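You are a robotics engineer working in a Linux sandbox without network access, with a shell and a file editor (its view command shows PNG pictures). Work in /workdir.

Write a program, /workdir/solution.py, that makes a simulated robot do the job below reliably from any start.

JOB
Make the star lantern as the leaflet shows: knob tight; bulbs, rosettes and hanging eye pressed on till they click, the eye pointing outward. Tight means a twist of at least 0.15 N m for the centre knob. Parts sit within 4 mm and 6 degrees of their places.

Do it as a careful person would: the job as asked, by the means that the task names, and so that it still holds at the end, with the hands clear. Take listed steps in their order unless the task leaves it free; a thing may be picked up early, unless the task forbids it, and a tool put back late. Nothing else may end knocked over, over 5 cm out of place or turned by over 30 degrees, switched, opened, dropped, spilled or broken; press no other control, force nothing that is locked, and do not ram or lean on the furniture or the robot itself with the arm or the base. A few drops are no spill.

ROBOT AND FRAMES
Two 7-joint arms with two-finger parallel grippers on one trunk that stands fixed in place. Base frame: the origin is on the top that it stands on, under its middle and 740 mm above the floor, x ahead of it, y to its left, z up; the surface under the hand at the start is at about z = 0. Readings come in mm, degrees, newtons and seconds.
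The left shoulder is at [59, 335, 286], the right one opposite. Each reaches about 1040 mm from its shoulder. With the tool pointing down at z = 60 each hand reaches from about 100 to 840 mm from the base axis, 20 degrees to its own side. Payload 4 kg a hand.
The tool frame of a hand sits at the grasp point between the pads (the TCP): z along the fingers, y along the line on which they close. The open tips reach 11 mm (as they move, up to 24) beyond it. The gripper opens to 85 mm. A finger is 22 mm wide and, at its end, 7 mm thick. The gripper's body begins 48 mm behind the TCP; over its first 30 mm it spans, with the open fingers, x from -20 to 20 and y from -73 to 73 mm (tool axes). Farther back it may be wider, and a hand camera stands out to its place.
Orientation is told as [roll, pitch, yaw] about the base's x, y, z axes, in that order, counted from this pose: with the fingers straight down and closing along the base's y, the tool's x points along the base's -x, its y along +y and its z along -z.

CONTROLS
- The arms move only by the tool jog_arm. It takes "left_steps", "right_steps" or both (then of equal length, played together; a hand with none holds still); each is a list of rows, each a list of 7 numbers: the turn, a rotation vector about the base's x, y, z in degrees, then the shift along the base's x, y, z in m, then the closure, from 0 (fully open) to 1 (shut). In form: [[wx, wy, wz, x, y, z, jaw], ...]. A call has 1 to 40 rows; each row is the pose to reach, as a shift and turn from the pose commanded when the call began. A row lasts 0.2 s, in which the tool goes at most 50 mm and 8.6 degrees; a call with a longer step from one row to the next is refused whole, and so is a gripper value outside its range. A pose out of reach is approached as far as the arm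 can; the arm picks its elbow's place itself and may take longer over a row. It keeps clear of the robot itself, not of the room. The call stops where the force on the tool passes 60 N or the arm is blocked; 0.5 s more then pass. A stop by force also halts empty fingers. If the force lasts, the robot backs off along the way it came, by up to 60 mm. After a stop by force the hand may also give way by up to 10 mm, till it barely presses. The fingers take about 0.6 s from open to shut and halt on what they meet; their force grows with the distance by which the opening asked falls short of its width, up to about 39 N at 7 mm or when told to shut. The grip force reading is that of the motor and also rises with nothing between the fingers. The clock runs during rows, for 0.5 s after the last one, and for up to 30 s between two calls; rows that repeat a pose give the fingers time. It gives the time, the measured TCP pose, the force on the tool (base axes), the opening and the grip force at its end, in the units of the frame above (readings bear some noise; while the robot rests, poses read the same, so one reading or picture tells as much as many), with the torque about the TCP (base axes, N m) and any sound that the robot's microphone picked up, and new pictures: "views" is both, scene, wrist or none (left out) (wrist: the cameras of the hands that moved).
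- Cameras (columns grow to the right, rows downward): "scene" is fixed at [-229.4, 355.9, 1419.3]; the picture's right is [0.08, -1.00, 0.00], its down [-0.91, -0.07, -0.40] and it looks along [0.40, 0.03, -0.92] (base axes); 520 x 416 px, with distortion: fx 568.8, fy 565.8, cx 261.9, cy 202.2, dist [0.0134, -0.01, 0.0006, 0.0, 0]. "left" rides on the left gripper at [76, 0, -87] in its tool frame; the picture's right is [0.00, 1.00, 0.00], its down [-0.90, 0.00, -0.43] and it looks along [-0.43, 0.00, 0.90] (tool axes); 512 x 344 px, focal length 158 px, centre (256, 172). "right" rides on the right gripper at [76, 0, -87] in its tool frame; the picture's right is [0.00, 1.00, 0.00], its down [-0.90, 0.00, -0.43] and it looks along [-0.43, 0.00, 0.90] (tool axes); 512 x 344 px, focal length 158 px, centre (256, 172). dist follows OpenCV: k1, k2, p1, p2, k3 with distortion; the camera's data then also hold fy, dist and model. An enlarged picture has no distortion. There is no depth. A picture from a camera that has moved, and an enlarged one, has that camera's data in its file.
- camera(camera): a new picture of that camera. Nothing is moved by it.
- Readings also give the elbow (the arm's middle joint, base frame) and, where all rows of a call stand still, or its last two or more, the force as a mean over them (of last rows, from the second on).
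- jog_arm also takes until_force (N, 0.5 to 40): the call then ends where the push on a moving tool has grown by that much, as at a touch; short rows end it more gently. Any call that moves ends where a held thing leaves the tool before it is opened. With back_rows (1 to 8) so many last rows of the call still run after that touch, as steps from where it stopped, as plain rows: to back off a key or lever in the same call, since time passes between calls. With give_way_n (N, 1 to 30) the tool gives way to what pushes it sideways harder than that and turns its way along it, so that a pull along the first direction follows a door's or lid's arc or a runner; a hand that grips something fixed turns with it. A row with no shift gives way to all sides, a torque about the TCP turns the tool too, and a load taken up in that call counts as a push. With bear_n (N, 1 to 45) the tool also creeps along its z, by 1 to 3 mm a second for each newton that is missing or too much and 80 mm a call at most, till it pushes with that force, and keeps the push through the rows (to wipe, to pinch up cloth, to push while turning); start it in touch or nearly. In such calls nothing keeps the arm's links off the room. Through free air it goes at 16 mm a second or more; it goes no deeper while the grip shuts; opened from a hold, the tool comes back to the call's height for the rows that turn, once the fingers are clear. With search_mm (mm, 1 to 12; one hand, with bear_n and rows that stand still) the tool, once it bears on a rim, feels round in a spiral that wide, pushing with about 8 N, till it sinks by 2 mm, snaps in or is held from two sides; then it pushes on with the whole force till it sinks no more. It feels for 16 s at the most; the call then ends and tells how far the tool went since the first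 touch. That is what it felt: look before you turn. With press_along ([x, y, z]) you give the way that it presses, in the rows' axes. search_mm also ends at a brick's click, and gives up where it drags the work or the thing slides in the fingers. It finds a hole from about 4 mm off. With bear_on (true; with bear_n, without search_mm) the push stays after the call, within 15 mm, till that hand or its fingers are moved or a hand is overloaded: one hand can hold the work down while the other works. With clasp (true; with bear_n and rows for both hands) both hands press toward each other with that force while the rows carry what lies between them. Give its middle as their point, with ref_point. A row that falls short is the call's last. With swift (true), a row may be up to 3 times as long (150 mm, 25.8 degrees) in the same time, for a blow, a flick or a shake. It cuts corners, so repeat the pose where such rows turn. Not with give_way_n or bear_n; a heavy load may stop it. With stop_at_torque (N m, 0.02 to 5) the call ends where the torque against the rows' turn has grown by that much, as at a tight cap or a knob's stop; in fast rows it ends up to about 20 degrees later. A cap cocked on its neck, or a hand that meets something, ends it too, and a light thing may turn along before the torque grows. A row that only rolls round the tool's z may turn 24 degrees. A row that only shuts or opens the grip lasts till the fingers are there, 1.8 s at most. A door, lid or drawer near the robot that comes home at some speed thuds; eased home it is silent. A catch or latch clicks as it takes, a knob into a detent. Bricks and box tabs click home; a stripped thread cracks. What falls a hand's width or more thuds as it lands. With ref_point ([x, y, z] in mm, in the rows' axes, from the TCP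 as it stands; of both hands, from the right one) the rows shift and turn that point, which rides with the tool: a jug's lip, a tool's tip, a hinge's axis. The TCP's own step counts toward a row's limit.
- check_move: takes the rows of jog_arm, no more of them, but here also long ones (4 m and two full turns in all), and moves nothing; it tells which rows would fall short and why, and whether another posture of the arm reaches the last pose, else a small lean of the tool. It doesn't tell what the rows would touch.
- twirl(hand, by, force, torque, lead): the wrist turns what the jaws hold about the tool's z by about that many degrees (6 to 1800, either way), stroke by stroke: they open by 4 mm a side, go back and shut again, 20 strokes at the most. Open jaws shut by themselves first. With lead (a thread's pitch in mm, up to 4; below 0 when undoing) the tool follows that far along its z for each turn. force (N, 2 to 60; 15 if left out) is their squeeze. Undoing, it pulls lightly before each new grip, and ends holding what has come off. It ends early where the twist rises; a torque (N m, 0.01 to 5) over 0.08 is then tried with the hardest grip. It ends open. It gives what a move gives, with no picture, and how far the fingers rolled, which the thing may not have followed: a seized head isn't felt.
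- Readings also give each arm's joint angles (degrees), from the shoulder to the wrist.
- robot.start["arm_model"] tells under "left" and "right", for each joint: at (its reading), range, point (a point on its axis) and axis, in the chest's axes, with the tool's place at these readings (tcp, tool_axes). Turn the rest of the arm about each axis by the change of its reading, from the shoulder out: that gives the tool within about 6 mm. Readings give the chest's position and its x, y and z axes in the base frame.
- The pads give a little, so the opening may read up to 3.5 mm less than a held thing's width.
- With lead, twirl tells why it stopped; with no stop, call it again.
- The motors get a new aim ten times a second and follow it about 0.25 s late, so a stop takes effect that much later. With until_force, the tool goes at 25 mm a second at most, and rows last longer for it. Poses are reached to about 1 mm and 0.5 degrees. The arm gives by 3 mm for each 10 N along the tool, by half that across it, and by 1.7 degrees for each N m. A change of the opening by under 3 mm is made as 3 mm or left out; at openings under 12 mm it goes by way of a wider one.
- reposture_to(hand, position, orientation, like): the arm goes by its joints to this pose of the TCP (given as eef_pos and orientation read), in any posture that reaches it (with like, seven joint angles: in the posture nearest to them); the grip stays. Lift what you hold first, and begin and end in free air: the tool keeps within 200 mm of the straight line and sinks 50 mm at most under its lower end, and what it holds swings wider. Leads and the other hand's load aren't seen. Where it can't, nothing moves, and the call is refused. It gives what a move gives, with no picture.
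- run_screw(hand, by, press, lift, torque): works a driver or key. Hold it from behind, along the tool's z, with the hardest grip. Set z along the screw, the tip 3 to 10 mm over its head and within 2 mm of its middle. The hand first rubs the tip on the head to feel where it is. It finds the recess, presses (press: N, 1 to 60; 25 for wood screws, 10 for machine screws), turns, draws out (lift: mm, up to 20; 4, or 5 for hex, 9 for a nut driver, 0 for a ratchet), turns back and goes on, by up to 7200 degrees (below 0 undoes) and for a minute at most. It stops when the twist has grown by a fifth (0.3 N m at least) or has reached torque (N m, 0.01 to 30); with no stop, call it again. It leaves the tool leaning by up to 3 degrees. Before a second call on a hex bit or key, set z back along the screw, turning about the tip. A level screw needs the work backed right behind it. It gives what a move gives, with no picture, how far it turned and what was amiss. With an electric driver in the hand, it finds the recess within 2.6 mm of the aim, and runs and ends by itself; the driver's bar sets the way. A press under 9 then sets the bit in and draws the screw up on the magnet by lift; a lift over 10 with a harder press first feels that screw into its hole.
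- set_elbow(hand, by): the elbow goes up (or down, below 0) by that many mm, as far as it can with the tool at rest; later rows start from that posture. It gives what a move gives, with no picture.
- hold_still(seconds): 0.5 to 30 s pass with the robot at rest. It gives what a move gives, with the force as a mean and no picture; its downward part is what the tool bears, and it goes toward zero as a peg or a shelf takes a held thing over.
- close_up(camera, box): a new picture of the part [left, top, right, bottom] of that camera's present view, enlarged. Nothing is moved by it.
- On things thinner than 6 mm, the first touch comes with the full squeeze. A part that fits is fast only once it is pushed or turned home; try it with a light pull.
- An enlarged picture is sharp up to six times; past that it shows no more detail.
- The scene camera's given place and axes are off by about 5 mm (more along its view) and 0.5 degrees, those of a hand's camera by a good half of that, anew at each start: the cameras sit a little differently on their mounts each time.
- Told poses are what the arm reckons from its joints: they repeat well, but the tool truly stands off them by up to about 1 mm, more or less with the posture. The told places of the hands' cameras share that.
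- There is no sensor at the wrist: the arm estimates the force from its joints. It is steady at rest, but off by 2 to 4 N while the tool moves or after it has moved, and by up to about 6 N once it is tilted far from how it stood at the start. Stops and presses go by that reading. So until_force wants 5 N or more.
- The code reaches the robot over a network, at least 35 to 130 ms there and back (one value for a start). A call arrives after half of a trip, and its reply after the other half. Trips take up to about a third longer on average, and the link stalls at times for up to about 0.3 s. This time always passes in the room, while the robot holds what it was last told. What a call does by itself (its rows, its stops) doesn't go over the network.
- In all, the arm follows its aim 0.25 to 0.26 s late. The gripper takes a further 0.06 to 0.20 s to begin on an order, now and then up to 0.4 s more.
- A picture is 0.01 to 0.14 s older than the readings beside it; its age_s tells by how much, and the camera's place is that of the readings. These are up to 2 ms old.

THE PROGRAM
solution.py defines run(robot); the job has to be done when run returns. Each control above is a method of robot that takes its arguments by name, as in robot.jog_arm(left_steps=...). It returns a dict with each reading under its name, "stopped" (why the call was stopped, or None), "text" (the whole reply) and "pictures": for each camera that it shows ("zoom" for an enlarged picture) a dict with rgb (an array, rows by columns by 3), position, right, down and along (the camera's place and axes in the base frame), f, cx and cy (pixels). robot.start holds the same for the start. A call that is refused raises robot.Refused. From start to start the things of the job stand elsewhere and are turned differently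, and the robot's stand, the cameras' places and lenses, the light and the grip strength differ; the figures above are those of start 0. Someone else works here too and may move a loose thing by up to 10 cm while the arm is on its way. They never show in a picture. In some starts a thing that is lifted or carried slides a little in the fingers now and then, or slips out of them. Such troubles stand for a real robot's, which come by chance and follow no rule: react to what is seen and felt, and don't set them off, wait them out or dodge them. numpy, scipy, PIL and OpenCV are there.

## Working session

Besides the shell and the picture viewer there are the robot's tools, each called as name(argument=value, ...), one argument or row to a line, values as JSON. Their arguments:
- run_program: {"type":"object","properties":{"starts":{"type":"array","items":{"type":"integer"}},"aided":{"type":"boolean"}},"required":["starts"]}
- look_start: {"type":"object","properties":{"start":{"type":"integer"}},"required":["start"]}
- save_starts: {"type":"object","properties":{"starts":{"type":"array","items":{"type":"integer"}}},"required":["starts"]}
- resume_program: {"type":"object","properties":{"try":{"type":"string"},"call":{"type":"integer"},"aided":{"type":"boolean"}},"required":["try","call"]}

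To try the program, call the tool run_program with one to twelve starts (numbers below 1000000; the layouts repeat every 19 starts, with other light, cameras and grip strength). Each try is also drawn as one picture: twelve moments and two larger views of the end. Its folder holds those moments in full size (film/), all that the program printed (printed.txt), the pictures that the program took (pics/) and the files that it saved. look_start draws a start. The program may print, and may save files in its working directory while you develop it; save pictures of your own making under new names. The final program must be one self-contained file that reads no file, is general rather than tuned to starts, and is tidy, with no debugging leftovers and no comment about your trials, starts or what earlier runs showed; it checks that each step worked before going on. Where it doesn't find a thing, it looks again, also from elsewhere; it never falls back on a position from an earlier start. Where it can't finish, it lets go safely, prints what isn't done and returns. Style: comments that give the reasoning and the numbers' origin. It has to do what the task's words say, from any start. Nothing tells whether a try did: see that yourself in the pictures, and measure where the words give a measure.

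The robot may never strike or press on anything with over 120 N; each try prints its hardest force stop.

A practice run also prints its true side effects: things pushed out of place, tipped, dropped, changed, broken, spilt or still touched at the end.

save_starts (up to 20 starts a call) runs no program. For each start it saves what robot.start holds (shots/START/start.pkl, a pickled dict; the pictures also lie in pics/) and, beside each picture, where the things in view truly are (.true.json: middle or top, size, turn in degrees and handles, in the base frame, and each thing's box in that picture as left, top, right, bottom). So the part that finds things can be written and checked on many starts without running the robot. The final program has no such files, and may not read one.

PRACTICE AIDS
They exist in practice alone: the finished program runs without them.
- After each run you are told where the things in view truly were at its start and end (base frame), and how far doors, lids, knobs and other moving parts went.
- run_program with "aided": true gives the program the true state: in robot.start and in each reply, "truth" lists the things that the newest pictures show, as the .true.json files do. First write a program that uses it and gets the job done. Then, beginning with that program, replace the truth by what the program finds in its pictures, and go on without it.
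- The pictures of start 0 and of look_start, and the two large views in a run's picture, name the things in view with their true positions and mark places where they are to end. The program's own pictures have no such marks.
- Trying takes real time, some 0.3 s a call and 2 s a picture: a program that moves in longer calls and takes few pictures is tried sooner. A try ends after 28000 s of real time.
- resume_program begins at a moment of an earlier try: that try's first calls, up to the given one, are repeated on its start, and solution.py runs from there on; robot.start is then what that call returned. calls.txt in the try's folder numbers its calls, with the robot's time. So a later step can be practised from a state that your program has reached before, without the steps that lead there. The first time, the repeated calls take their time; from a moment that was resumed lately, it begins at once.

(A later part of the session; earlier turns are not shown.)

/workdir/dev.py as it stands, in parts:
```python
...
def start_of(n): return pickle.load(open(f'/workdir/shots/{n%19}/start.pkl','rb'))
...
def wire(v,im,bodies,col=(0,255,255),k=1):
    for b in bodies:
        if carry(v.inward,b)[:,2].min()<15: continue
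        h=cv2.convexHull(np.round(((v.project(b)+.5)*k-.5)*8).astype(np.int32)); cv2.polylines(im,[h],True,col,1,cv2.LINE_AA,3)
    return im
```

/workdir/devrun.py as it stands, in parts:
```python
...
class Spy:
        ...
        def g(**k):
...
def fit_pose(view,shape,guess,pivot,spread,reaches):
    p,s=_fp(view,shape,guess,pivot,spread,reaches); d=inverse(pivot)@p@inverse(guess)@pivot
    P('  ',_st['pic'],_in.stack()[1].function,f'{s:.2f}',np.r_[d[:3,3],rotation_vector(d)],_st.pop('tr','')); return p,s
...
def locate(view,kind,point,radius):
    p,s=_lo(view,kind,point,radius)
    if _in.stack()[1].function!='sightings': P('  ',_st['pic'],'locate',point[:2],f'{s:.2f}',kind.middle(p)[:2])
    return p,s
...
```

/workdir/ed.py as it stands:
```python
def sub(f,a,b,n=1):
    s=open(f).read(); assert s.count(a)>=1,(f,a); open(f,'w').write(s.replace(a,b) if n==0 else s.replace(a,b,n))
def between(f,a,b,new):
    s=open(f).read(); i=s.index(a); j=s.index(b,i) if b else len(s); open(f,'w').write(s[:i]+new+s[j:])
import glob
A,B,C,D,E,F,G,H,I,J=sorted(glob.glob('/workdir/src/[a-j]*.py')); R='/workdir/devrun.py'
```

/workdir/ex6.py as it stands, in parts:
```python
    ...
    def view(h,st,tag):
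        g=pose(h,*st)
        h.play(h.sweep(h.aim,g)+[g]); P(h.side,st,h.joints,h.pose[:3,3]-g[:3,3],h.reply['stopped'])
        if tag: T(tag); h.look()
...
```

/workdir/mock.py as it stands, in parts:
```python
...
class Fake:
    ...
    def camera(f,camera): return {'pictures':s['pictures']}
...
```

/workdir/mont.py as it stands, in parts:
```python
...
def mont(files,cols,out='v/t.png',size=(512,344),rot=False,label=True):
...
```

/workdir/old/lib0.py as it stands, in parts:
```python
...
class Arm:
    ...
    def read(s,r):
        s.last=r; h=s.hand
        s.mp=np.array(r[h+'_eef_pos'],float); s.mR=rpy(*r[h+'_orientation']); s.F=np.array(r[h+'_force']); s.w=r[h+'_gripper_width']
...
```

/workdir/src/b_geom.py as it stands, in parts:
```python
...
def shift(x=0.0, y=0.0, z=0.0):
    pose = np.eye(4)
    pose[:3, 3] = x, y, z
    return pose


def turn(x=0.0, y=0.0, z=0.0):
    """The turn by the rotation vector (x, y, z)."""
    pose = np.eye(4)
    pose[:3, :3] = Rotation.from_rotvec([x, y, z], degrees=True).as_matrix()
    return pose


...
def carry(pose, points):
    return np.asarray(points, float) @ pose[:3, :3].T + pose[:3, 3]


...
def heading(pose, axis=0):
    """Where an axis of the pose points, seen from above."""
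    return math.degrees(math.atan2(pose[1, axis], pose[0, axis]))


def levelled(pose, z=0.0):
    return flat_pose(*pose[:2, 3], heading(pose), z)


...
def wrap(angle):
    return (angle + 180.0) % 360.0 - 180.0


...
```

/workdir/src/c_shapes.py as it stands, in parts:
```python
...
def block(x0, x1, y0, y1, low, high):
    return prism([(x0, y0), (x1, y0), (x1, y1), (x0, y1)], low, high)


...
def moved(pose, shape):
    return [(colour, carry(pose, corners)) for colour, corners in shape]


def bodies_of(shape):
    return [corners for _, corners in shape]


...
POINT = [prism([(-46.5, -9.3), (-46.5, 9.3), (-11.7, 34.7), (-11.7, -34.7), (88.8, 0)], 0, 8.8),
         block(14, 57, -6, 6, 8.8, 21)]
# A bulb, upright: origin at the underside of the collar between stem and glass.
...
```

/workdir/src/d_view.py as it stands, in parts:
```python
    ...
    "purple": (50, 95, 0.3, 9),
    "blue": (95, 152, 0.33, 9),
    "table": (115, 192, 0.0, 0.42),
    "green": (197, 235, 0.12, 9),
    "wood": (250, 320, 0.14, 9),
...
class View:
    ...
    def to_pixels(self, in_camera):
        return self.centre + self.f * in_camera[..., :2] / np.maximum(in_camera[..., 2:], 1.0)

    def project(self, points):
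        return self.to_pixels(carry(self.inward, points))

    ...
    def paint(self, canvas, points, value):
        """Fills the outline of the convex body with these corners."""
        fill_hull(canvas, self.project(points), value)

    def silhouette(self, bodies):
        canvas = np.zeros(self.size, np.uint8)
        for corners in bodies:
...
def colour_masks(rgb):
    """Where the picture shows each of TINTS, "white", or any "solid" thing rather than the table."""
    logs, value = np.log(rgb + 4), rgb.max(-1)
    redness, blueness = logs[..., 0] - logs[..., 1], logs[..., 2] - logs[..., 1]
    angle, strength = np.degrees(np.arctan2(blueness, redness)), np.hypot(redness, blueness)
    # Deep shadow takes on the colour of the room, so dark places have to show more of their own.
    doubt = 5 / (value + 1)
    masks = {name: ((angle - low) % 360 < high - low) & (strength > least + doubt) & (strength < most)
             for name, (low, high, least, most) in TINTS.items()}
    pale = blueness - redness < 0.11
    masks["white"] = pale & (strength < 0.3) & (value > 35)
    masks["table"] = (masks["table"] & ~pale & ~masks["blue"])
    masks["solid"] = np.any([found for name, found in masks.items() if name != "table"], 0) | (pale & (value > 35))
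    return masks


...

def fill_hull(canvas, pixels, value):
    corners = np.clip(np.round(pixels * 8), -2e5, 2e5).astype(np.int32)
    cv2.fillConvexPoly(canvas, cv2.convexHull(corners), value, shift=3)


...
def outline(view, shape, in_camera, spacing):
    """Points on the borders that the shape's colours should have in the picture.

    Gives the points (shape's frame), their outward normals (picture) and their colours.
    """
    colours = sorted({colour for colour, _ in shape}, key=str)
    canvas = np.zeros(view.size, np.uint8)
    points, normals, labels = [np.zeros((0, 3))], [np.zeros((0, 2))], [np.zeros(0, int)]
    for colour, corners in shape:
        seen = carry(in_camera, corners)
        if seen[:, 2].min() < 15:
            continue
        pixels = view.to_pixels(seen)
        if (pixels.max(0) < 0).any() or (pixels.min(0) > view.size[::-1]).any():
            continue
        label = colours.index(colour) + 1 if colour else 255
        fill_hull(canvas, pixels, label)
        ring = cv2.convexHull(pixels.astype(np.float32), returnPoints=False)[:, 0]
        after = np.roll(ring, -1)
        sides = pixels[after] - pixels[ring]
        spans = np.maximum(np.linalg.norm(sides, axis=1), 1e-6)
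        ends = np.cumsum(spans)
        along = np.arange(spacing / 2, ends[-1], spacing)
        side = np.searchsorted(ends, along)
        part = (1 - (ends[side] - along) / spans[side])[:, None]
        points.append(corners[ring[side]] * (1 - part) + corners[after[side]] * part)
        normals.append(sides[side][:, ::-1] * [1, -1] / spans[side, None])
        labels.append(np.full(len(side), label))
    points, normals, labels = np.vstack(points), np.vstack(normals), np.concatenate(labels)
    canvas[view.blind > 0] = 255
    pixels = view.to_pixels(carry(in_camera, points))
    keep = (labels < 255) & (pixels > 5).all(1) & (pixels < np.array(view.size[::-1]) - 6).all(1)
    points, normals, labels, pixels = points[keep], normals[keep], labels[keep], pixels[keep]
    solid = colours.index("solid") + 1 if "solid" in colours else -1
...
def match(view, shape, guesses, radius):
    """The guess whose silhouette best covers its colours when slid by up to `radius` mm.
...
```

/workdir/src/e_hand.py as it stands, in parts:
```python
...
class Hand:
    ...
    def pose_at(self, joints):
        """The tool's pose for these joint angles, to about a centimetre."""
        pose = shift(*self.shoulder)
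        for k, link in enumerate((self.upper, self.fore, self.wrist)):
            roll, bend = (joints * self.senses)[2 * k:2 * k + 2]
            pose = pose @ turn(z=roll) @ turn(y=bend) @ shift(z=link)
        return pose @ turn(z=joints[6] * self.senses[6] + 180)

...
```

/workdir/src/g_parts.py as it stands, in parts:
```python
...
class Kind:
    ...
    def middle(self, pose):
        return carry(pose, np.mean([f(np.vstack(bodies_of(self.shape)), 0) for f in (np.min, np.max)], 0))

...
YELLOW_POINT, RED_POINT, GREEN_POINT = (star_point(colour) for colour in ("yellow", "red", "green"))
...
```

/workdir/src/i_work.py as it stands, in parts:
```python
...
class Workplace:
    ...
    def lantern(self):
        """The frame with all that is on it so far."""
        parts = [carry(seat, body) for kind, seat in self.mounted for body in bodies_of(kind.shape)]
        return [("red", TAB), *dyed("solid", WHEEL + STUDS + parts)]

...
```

```bash
cd /workdir
./p <<'E'
import re
ok=[];bad=[]
for s in (0,2,3,4,5,6,7,9,12,14):
    L=open(f'runs/017_start{s}/log.txt').read().split('\n'); r=types.SimpleNamespace(start=start_of(s))
    for i,l in enumerate(L):
        m=re.match(r' +p(\d+) measure_load',l)
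        if not m or 'measure_lying' not in L[i-1]: continue
        p=pickle.load(open(f'runs/017_start{s}/p{m[1]}.pkl','rb'))
        if p['load'][0]!='bulb': continue
        h=Hand(r,p['side']); q0=np.array(p['reply'][h.side+'_joint angles'])
        j=i+1
        while 'like [' in L[j]: j+=1
        if 'REFUSED' in L[j]:
            q1=np.array(re.findall(r'\[([^]]*)\]',L[j])[1].split(),float); n=1; out=bad
        elif 'fit_frame' in L[j]:
            q1=np.array(pickle.load(open(f"runs/017_start{s}/p{L[j].split()[0][1:]}.pkl",'rb'))['reply'][h.side+'_joint angles']); n=math.ceil(np.abs(q1-q0).max()/90+.01); out=ok
        else: continue
        W=np.array([h.pose_at(q) for q in np.linspace(q0,q1,8*n+1)]); g=W[:,2,:3]
        a=lambda u,v:np.degrees(np.arccos(np.clip((u*v).sum(-1),-1,1)))
        out.append((n,round(a(g[0],g[8])),round((a(g[:9],g[0])+a(g[:9],g[8])).max()-a(g[0],g[8])),int(q0[5]),int((q0+(q1-q0)/n)[5]),int(np.abs(q1-q0).max()/n)))
print('ok',sorted(ok)); print('bad',sorted(bad))
E
```

```text
ok [(1, 89, 8, -25, 39, 85), (1, 91, 3, 63, 78, 88), (1, 91, 15, 17, 61, 78), (2, 39, 0, -41, 0, 53), (2, 41, 0, -46, 22, 68), (2, 41, 0, -43, 2, 45), (2, 42, 0, -42, 25, 67), (2, 44, 1, 43, 61, 60), (2, 45, 0, -46, 22, 69), (2, 45, 1, 38, 53, 60), (2, 47, 1, -48, 0, 51), (2, 47, 1, 40, 52, 63), (2, 49, 0, -44, 14, 59), (2, 50, 1, -36, 20, 57), (2, 52, 2, 46, 68, 51), (2, 56, 3, 58, 54, 78), (2, 58, 1, -24, 6, 73), (2, 58, 2, 79, 80, 62), (2, 59, 4, 42, 53, 74), (2, 60, 2, 37, 62, 89), (2, 60, 2, 86, 87, 66), (2, 60, 4, 51, 62, 75), (2, 61, 2, 80, 83, 53), (2, 62, 2, 76, 83, 83), (2, 62, 2, 87, 89, 66), (2, 63, 2, 57, 67, 81), (2, 66, 3, 58, 63, 81), (2, 68, 3, 76, 56, 86), (2, 69, 3, -50, -5, 78), (2, 74, 4, 60, 69, 73), (3, 33, 1, 65, 65, 68), (3, 52, 1, 53,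 47, 65), (3, 54, 1, 69, 58, 66)]
bad [(1, 0, 74, 62, -31, 142), (1, 1, 11, 37, 76, 80), (1, 1, 67, 67, -20, 181), (1, 28, 0, -58, -8, 69), (1, 30, 1, -58, 1, 59), (1, 33, 1, -70, 0, 70), (1, 33, 1, -48, 17, 65), (1, 34, 0, -52, -8, 72), (1, 35, 1, -57, 9, 67), (1, 37, 1, -66, 7, 73), (1, 37, 2, -77, 5, 82), (1, 39, 0, -50, 20, 70), (1, 39, 0, -44, 11, 55), (1, 40, 0, -45, 2, 63), (1, 40, 0, -45, 13, 58), (1, 40, 0, -44, -1, 60), (1, 43, 0, -40, 10, 50), (1, 44, 0, -48, 16, 65), (1, 44, 0, -41, 11, 52), (1, 46, 0, -44, 19, 64), (1, 47, 0, -42, 16, 58), (1, 49, 0, -41, 14, 55), (1, 49, 0, -41, 17, 58), (1, 50, 0, -44, 17, 61), (1, 51, 0, -53, 16, 69), (1, 51, 0, -51, 0, 60), (1, 51, 0, -46, 7, 53), (1, 51, 0, -41, 10, 51), (1, 51, 0, -41, 23, 64), (1, 53, 0, -41, 18, 59), (1, 53, 1, -57, -1, 56), (1, 89, 5, -46, 42, 88), (1, 89, 6, -49, 39, 88), (1, 89, 34, -9, -38, 155), (1, 90, 3, -47, 39, 86), (1, 90, 8, -45, 38, 83), (1, 90, 17, 40, -25, 100), (1, 91, 33, 93, -65, 158)]
```

```bash
cd /workdir && for k in 4 5; do grep -B4 'missed it' runs/017_start$k/log.txt | grep -E 'plan|lying|SETB' | cut -c1-130; done; ./p <<'E'
import re
for s in (0,3,4,6,7,9,14):
    fs=sorted(glob.glob(f'runs/017_start{s}/p*.pkl'))[::-1]
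    for f in fs:
        p=pickle.load(open(f,'rb')); t=p['truth']; t=t['things'] if isinstance(t,dict) else t
        fl=[x for x in t if 'flower' in x['name']]; y=[x for x in t if 'yellow' in x['name']]
        if fl and y: print(s,{k:v for k,v in fl[0].items() if k not in('box','name','boxes')},y[0].get('turn'),round(heading(p['frame']),1)); break
ims=[]
v,p=pv('017_start8',106); k=YELLOW_POINT
g,s=locate(v,k,np.array([156,523,8.]),20); g,s=fit_pose(v,k.solid,g,shift(*k.middle(g)),(6,6,.01,.01,.01,10),(7,4,2,1.5)); ims.append(wire(v,raw(v),bodies_of(moved(g,k.shape))))
v,p=pv('017_start8',102)
g,s=locate(v,k,np.array([156,523,8.]),20); g,s=fit_pose(v,k.solid,g,shift(*k.middle(g)),(6,6,.01,.01,.01,10),(7,4,2,1.5)); ims.append(wire(v,raw(v),bodies_of(moved(g,k.shape))))
ims.append(raw(pv('017_start8',101)[0]))
for n in (1063,1066,1079): ims.append(raw(pv('017_start6',n)[0]))
mont(ims,3,size=(512,344))
E
```

```text
   p0302 measure_lying 0.84 [-0.4 -0.   0.   0.  -0.  -4.1] 
   plan 2.82 right RELAY1 [297.5 164.3] | lean 20 str 0.04 intr 0.00 | lean 20 str 0.03 intr 0.00
   p0306 measure_lying 0.73 [ 0.3  2.4  0.   0.  -0.  -0.1] 
   SETBACK c310 the fingers missed it
   p0425 measure_lying 0.97 [ 0.2 -0.2  0.  -0.   0.  -5.8] 
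   plan 2.88 right RELAY1 [424.3 157.5] | lean 20 str 0.02 intr 0.00 | lean 20 str 0.04 intr 0.00
   p0429 measure_lying 0.65 [-1.1 -0.9  0.  -0.   0.  -0.6] 
   SETBACK c433 the fingers missed it
   p0439 measure_lying 0.97 [-0.3  0.1  0.  -0.  -0.   6.2] 
   plan 2.88 right RELAY1 [424.3 157.5] | lean 20 str 0.02 intr 0.00 | lean 20 str 0.04 intr 0.00
   p0443 measure_lying 0.62 [-1.1 -0.8  0.  -0.   0.   0.1] 
   SETBACK c447 the fingers missed it
0 {'centre': [393.0, 355.0, 23.0], 'size': [70.0, 74.0, 13.0], 'yaw': -93.0, 'tilt': 0, 'foot_top_z': [17.0, 30.0]} None -3.0
3 {'centre': [374.0, 461.0, 23.0], 'size': [70.0, 74.0, 13.0], 'yaw': -92.0, 'tilt': 0, 'foot_top_z': [17.0, 30.0]} None -1.0
4 {'centre': [392.0, -41.0, 23.0], 'size': [70.0, 74.0, 13.0], 'yaw': 52.0, 'tilt': 0, 'foot_top_z': [17.0, 30.0]} None -2.0
6 {'centre': [351.0, -86.0, 23.0], 'size': [70.0, 74.0, 13.0], 'yaw': 21.0, 'tilt': 0, 'foot_top_z': [17.0, 30.0]} None 1.0
7 {'centre': [388.0, -40.0, 23.0], 'size': [70.0, 74.0, 13.0], 'yaw': -164.0, 'tilt': 0, 'foot_top_z': [17.0, 30.0]} None -0.3
9 {'centre': [386.0, -48.0, 23.0], 'size': [70.0, 74.0, 13.0], 'yaw': 15.0, 'tilt': 0, 'foot_top_z': [17.0, 30.0]} None -2.2
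14 {'centre': [345.0, -83.0, 23.0], 'size': [70.0, 74.0, 13.0], 'yaw': 15.0, 'tilt': 0, 'foot_top_z': [17.0, 30.0]} None -2.4
```

View /workdir/v/t.png

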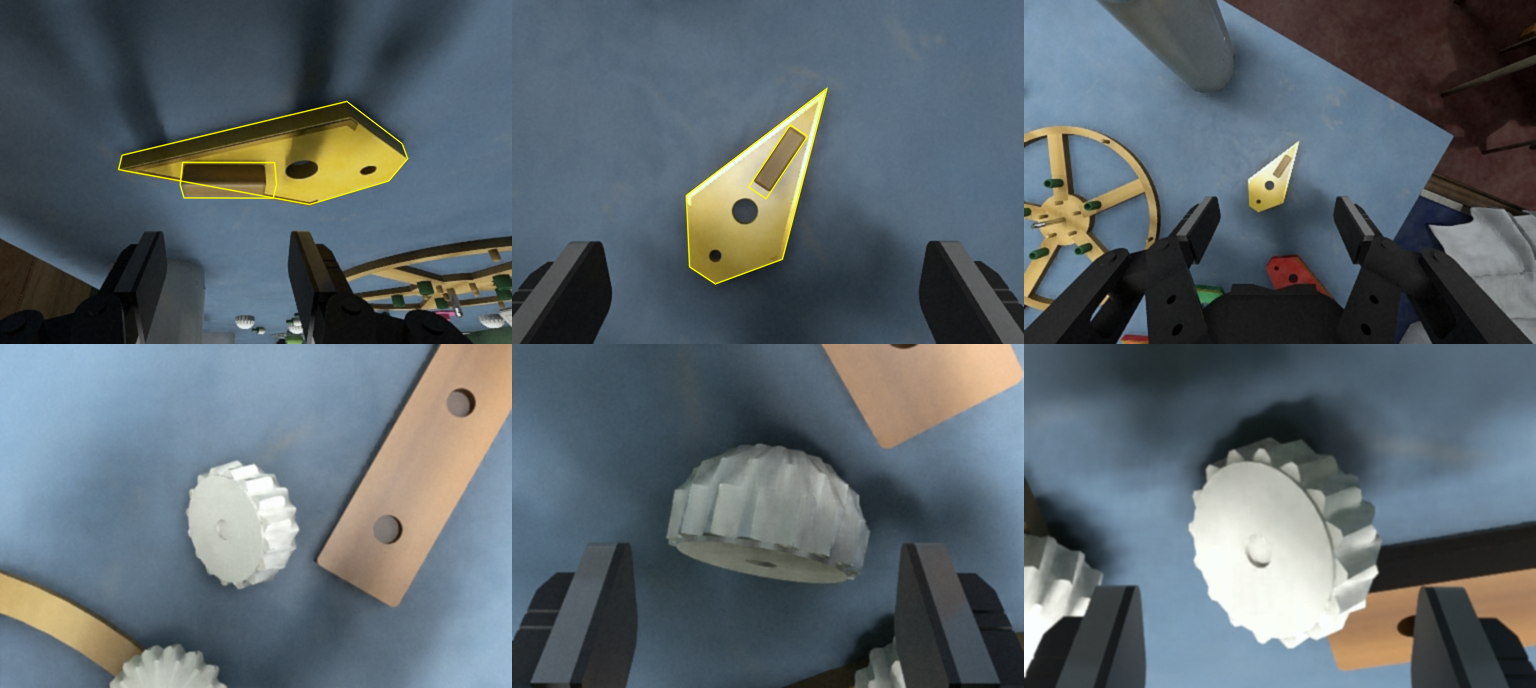

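```bash
cd /workdir && cp -r src old/src_v2
python3 - <<'E'
from ed import *
sub(C,"block(14, 57, -6, 6, 8.8, 21)","block(18.5, 56.7, -6, 6, 8.8, 21)")
sub(D,'''    "blue": (95, 152, 0.33, 9),
''','''    "blue": (95, 152, 0.33, 9),
    "glossy blue": (95, 126, 0.17, 9),
''')
sub(D,'''    masks["table"] = (masks["table"] & ~pale & ~masks["blue"])
''','''    masks["blue"] |= masks.pop("glossy blue")
    masks["table"] &= ~pale & ~masks["blue"]
''')
sub(D,'''        """Fills the outline of the convex body with these corners."""
        fill_hull(canvas, self.project(points), value)
''','''        """Fills the outline of the convex body with these corners."""
        points = in_front(self.inward, points)
        if len(points):
            fill_hull(canvas, self.project(points), value)
''')
sub(D,'''def fill_hull(''','''def in_front(in_camera, corners):
    """The corners of what is left of a convex body when it is cut off 15 mm before the camera."""
    depth = carry(in_camera, corners)[:, 2] - 15
    ahead = depth > 0
    part = (depth[ahead, None] / (depth[ahead, None] - depth[~ahead]))[..., None]
    cuts = corners[ahead, None] * (1 - part) + corners[~ahead] * part
    return np.vstack([corners[ahead], cuts.reshape(-1, 3)])


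def fill_hull(''')
sub(D,'''        seen = carry(in_camera, corners)
        if seen[:, 2].min() < 15:
            continue
        pixels = view.to_pixels(seen)
        if (pixels.max(0) < 0).any() or (pixels.min(0) > view.size[::-1]).any():
            continue
''','''        corners = in_front(in_camera, corners)
        pixels = view.to_pixels(carry(in_camera, corners))
        if len(pixels) == 0 or (pixels.max(0) < 0).any() or (pixels.min(0) > view.size[::-1]).any():
            continue
''')
sub(D,'''        part = (1 - (ends[side] - along) / spans[side])[:, None]
        points.append(''','''        part = 1 - (ends[side] - along) / spans[side]
        # Equal steps in the picture are unequal ones on an edge that runs into the distance.
        near, far = (carry(in_camera, corners[end[side]])[:, 2] for end in (ring, after))
        part = (part * near / (part * near + (1 - part) * far))[:, None]
        points.append(''')
E
./p <<'E'
import re
from multiprocessing import Pool
def job(a):
    s,n=a; v,p=pv(f'017_start{s}',n,True); g=levelled(p['frame']); L=lantern(p)
    f=lambda g:fit_pose(v,L,g,g,(8,8,1.5,.4,.4,4),(10,5,2.5,1.2,1))
    pose,sh=f(g); out=[]
    for d in (-10,-5,5,10):
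        q,s2=f(levelled(pose)@turn(z=d)); out.append((wrap(heading(q)-heading(pose)),s2))
    return s,n,sh,out
jobs=[(s,int(m[1])) for s in (0,3,4,7,9) for l in open(f'runs/017_start{s}/log.txt') for m in [re.match(r' +p(\d+) fit_frame',l)] if m][::2]
t=time.time(); R=Pool(2).map(job,jobs); print(len(R),time.time()-t)
print('right',np.percentile([r[2] for r in R],[0,2,10,50]),[(r[0],r[1],round(r[2],2)) for r in R if r[2]<.75])
for k,d in enumerate((-10,-5,5,10)):
    w=[r[3][k] for r in R if abs(r[3][k][0])>.4]; print(d,len(w),'wrong; shares',np.percentile([x[1] for x in w],[50,90,100]) if w else '')
print([(r[0],r[1],round(r[2],2),round(a,1),round(b,2)) for r in R for a,b in r[3] if abs(a)>.4 and b>.68])
E
```

```text
92 19.216461181640625
right [0.75 0.79 0.84 0.93] [(0, 459, 0.75)]
-10 92 wrong; shares [0.5  0.64 0.73]
-5 79 wrong; shares [0.68 0.8  0.97]
5 81 wrong; shares [0.64 0.81 0.92]
10 92 wrong; shares [0.49 0.64 0.75]
[(0, 123, 0.91, -4.3, 0.73), (0, 123, 0.91, 4.9, 0.72), (0, 148, 0.93, 2.5, 0.81), (0, 173, 0.9, -3.4, 0.78), (0, 173, 0.9, 4.0, 0.76), (0, 360, 0.96, -3.6, 0.73), (0, 360, 0.96, 3.6, 0.75), (0, 412, 0.94, -0.7, 0.92), (0, 459, 0.75, 1.7, 0.77), (0, 487, 0.85, -4.3, 0.74), (0, 487, 0.85, 3.8, 0.77), (0, 629, 0.87, 3.0, 0.7), (3, 125, 0.95, -4.5, 0.76), (3, 125, 0.95, 4.8, 0.76), (3, 151, 0.97, -10.8, 0.69), (3, 151, 0.97, -5.1, 0.73), (3, 151, 0.97, 2.7, 0.85), (3, 151, 0.97, 9.5, 0.68), (3, 176, 0.99, -3.5, 0.85), (3, 176, 0.99, 3.4, 0.85), (3, 284, 0.97, -3.6, 0.74), (3, 284, 0.97, 4.1, 0.73), (3, 366, 0.99, -3.3, 0.75), (3, 366, 0.99, 2.9, 0.81), (3, 396, 0.98, -0.5, 0.97), (3, 444, 0.96, -2.9, 0.7), (3, 592, 0.84, -0.9, 0.77), (3, 647, 0.91, -0.4, 0.9), (4, 119, 0.99, -4.0, 0.71), (4, 119, 0.99, 4.8, 0.7), (4, 146, 0.98, -2.6, 0.86), (4, 146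, 0.98, 3.2, 0.88), (4, 185, 0.99, -10.2, 0.69), (4, 185, 0.99, -4.1, 0.8), (4, 185, 0.99, 4.8, 0.76), (4, 185, 0.99, 10.0, 0.71), (4, 238, 1.0, -10.7, 0.73), (4, 238, 1.0, -3.7, 0.84), (4, 238, 1.0, 3.3, 0.85), (4, 238, 1.0, 9.8, 0.75), (4, 333, 0.92, -4.2, 0.73), (4, 333, 0.92, 4.0, 0.73), (4, 417, 0.98, -2.7, 0.8), (4, 417, 0.98, 3.6, 0.82), (4, 448, 0.86, -3.3, 0.74), (4, 448, 0.86, 4.2, 0.73), (4, 535, 0.93, -2.3, 0.72), (4, 601, 0.94, -4.9, 0.72), (4, 601, 0.94, 4.3, 0.75), (4, 630, 0.91, -2.3, 0.7), (4, 658, 0.98, 1.0, 0.92), (7, 155, 0.91, -3.6, 0.78), (7, 155, 0.91, 3.9, 0.78), (7, 180, 0.93, -3.7, 0.75), (7, 239, 0.95, -10.7, 0.69), (7, 239, 0.95, -4.6, 0.77), (7, 239, 0.95, 3.9, 0.76), (7, 293, 0.93, -3.6, 0.71), (7, 293, 0.93, 2.0, 0.74), (7, 589, 0.93, 1.3, 0.82), (7, 681, 0.98, -1.5, 0.81), (7, 681, 0.98, 2.2, 0.69), (7, 710, 0.98, -1.8, 0.75), (7, 710, 0.98, 2.0, 0.79), (9, 141, 0.92, -4.9, 0.72), (9, 141, 0.92, 4.8, 0.7), (9, 170, 0.94, -9.5, 0.7), (9, 170, 0.94, -4.2, 0.76), (9, 170, 0.94, 5.0, 0.74), (9, 199, 0.92, -2.7, 0.83), (9, 199, 0.92, 4.6, 0.74), (9, 250, 0.95, -9.6, 0.68), (9, 250, 0.95, -3.2, 0.8), (9, 250, 0.95, 4.3, 0.76), (9, 250, 0.95, 9.4, 0.68), (9, 283, 0.94, -4.0, 0.69), (9, 331, 0.94, -3.2, 0.74), (9, 331, 0.94, 3.5, 0.79), (9, 537, 0.83, -4.0, 0.74), (9, 537, 0.83, 3.6, 0.75), (9, 570, 0.87, -3.9, 0.74), (9, 570, 0.87, 4.1, 0.76), (9, 694, 0.93, -2.3, 0.68)]
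```

```bash
cd /workdir; wc -l src/*; cat mk.sh; cat src/a_head.py src/b_geom.py src/c_shapes.py
```

```text
   22 src/a_head.py
   72 src/b_geom.py
   96 src/c_shapes.py
  287 src/d_view.py
  193 src/e_hand.py
  109 src/f_table.py
  113 src/g_parts.py
   85 src/h_plan.py
  254 src/i_work.py
  203 src/j_job.py
 1434 total
#!/bin/bash
# mk.sh : library + dev helpers -> solution.py ; mk.sh final : library alone
cd /workdir
if [ "$1" = final ]; then cat src/[a-y]*.py > solution.py; else cat src/[a-y]*.py devrun.py $1 > solution.py; fi
python3 -m py_compile solution.py
"""Builds the star lantern.

The leaflet's order: the yellow point on the spoke with the red tab, the red points beside it, the
green points, five bulbs, the flower, the knob, five rosettes, the hanging eye.

The hand cameras map the table. Each part is then looked at from close by, taken with a grip that
the arm can also hold at the part's seat, measured in the fingers, and set in by feel. What is
moved, slides or falls on the way is sought anew and tried again.
"""
import math
from dataclasses import dataclass

import cv2
import numpy as np
from scipy import ndimage
from scipy.spatial.transform import Rotation


class Setback(Exception):
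    """A step didn't work and has to be tried again."""


# ---------------------------------------------------------------------------------------------
# Poses: 4 x 4 matrices, millimetres and degrees.
# ---------------------------------------------------------------------------------------------

def shift(x=0.0, y=0.0, z=0.0):
    pose = np.eye(4)
    pose[:3, 3] = x, y, z
    return pose


def turn(x=0.0, y=0.0, z=0.0):
    """The turn by the rotation vector (x, y, z)."""
    pose = np.eye(4)
    pose[:3, :3] = Rotation.from_rotvec([x, y, z], degrees=True).as_matrix()
    return pose


def nudge(six):
    """A shift (first three numbers) and a turn (last three) in one."""
    return shift(*six[:3]) @ turn(*six[3:6])


def inverse(pose):
    return np.linalg.inv(pose)


def carry(pose, points):
    return np.asarray(points, float) @ pose[:3, :3].T + pose[:3, 3]


def flat_pose(x, y, yaw=0.0, z=0.0):
    return shift(x, y, z) @ turn(z=yaw)


def heading(pose, axis=0):
    """Where an axis of the pose points, seen from above."""
    return math.degrees(math.atan2(pose[1, axis], pose[0, axis]))


def levelled(pose, z=0.0):
    return flat_pose(*pose[:2, 3], heading(pose), z)


def at_height(pose, z):
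    return shift(z=z - pose[2, 3]) @ pose


def rotation_vector(pose):
    return Rotation.from_matrix(pose[:3, :3]).as_rotvec(degrees=True)


def wrap(angle):
    return (angle + 180.0) % 360.0 - 180.0


def length(vector):
    return float(np.linalg.norm(vector))


def dot(a, b):
    return (a * b).sum(-1)


def unit(vectors):
    return vectors / np.maximum(np.linalg.norm(vectors, axis=-1, keepdims=True), 1e-9)


def apart(a, b):
    """The level distance between two poses."""
    return length(a[:2, 3] - b[:2, 3])


# ---------------------------------------------------------------------------------------------
# Shapes: lists of (colour, corners) of convex bodies, those in front last. The sizes are measured
# from enlarged pictures of the parts. Colour None only hides; "solid" is whatever isn't table.
# ---------------------------------------------------------------------------------------------

def lathe(profile, x=0.0, sides=32):
    """The corners of a round body with these (radius, height) pairs."""
    angles = np.arange(sides) * 2 * np.pi / sides
    return np.array([[x + r * math.cos(a), r * math.sin(a), z] for r, z in profile for a in angles])


def prism(corners, low, high):
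    return np.array([[x, y, z] for x, y in corners for z in (low, high)], float)


def block(x0, x1, y0, y1, low, high):
    return prism([(x0, y0), (x1, y0), (x1, y1), (x0, y1)], low, high)


def hoop(inner, outer, high, pieces, x=0.0):
    """A flat ring as convex pieces."""
    angles = np.linspace(0, 2 * np.pi, pieces + 1)
    return [prism([(x + r * math.cos(a), r * math.sin(a)) for r in (inner, outer) for a in pair], 0, high)
            for pair in zip(angles, angles[1:])]


def around(count, corners):
    return [carry(turn(z=360 * k / count), corners) for k in range(count)]


def dyed(colour, bodies):
    return [(colour, corners) for corners in bodies]


def moved(pose, shape):
    return [(colour, carry(pose, corners)) for colour, corners in shape]


def bodies_of(shape):
    return [corners for _, corners in shape]


# The frame: origin under its post, the red tab along x.
TAB = block(147, 177.4, -11.9, 11.9, 0, 7.7)
WHEEL = [*hoop(141.9, 154.2, 7.9, 60), lathe([(42.6, 0), (42.6, 7.9)], sides=48),
         *around(5, block(30, 145, -11.8, 11.8, 0, 7.9))]
STUDS = [*around(5, lathe([(6.8, 7.9), (6.8, 20.1), (6.1, 20.8)], x=60.8)),
         *around(5, lathe([(2.8, 7.9), (2.8, 16.8)], x=-148, sides=12)),
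         lathe([(2.8, 7.7), (2.8, 16.8)], x=167.2, sides=12), lathe([(4.5, 7.9), (4.5, 44)], sides=12)]
# A star point: origin under its large hole, tip along x; a plate and the handle on it.
POINT = [prism([(-46.5, -9.3), (-46.5, 9.3), (-11.7, 34.7), (-11.7, -34.7), (88.8, 0)], 0, 8.8),
         block(18.5, 56.7, -6, 6, 8.8, 21)]
# A bulb, upright: origin at the underside of the collar between stem and glass.
STEM = [lathe([(3.0, -13), (3.85, -11.8), (3.85, 0)]), lathe([(7.1, 0), (7.1, 4.7)])]
GLASS = [lathe([(8.0, 4.7), (8.45, 10.4), (8.4, 14.4), (6.8, 18.4), (4.3, 21.4), (1.7, 23.2)])]
# The flower: a petal along x.
FLOWER = [lathe([(32, 0), (32, 4)], sides=40),
          *around(10, prism([(30, -9.4), (30, 9.4), (36.7, 2.8), (37.5, 0), (36.7, -2.8)], 0, 4)),
          lathe([(18.5, 4), (18.5, 13.3)])]
KNOB = [lathe([(13.47, 0), (13.47, 11), (11.15, 15.9), (7.1, 18.25), (2, 19)])]
ROSETTE = [lathe([(18.25, 0), (19.2, 11.9), (16.3, 16.6), (10.75, 21.1), (2, 22)])]
# The hanging eye: origin under its boss, the ring along x.
EYE = [*hoop(9.0, 13.1, 6.1, 24, x=20.2), lathe([(9.05, 0), (9.05, 14.2)])]


def tip_reach(width):
    """How far the finger tips stand beyond the TCP: they swing on links of 57 mm."""
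    return math.sqrt(57.15 ** 2 - (min(width, 86) / 2 - 5.5) ** 2) - 32.7


def finger_bodies(width):
    """What the gripper hides from its own camera, in the tool's frame, with a small margin."""
    tip, inner = tip_reach(width), width / 2 - 1.0
    pad = block(-12, 12, inner, inner + 10, tip - 40, tip + 1)
    back = block(-9, 9, inner + 5, inner + 17, tip - 45, tip - 6)
    links = np.vstack([block(-15, 15, inner, inner + 30, tip - 50, tip - 36), block(-20, 20, 4, 75, -70, -55)])
    palm = block(-20, 30, -45, 45, -85, -62)
    return [body * [1, side, 1] for body in (pad, back, links) for side in (1, -1)] + [palm]


def hand_balls(width):
    """Balls that enclose fingers, gripper, camera and wrist, in the tool's frame.

    Each is x, y, z, radius and the gap wished for round it: small at the finger tips, whose
    place and neighbours are known well.
    """
    tip, half = tip_reach(width), width / 2
    finger = [(x, half + 3.5, tip - 3.5, 3.5, 3) for x in (-7.5, 0, 7.5)]
    finger += [(x, half + 7, tip - 14, 8, 4) for x in (-4, 4)]
    finger += [(0, half + 10, tip - 33, 17, 6), (0, 0.3 * half + 36, -40, 23, 10), (0, 0.15 * half + 42, -66, 24, 12)]
    body = [(0, 0, -82, 40), (0, 0, -115, 42), (-42, 0, -105, 23), (81, 0, -98, 22), (48, 0, -125, 20),
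            (52, 30, -160, 26), (52, -30, -160, 26), *[(0, 0, z, 48) for z in range(-160, -311, -50)]]
    return np.array([(x, side * y, *rest) for x, y, *rest in finger for side in (1, -1)]
                    + [(*ball, 12) for ball in body], float)
```

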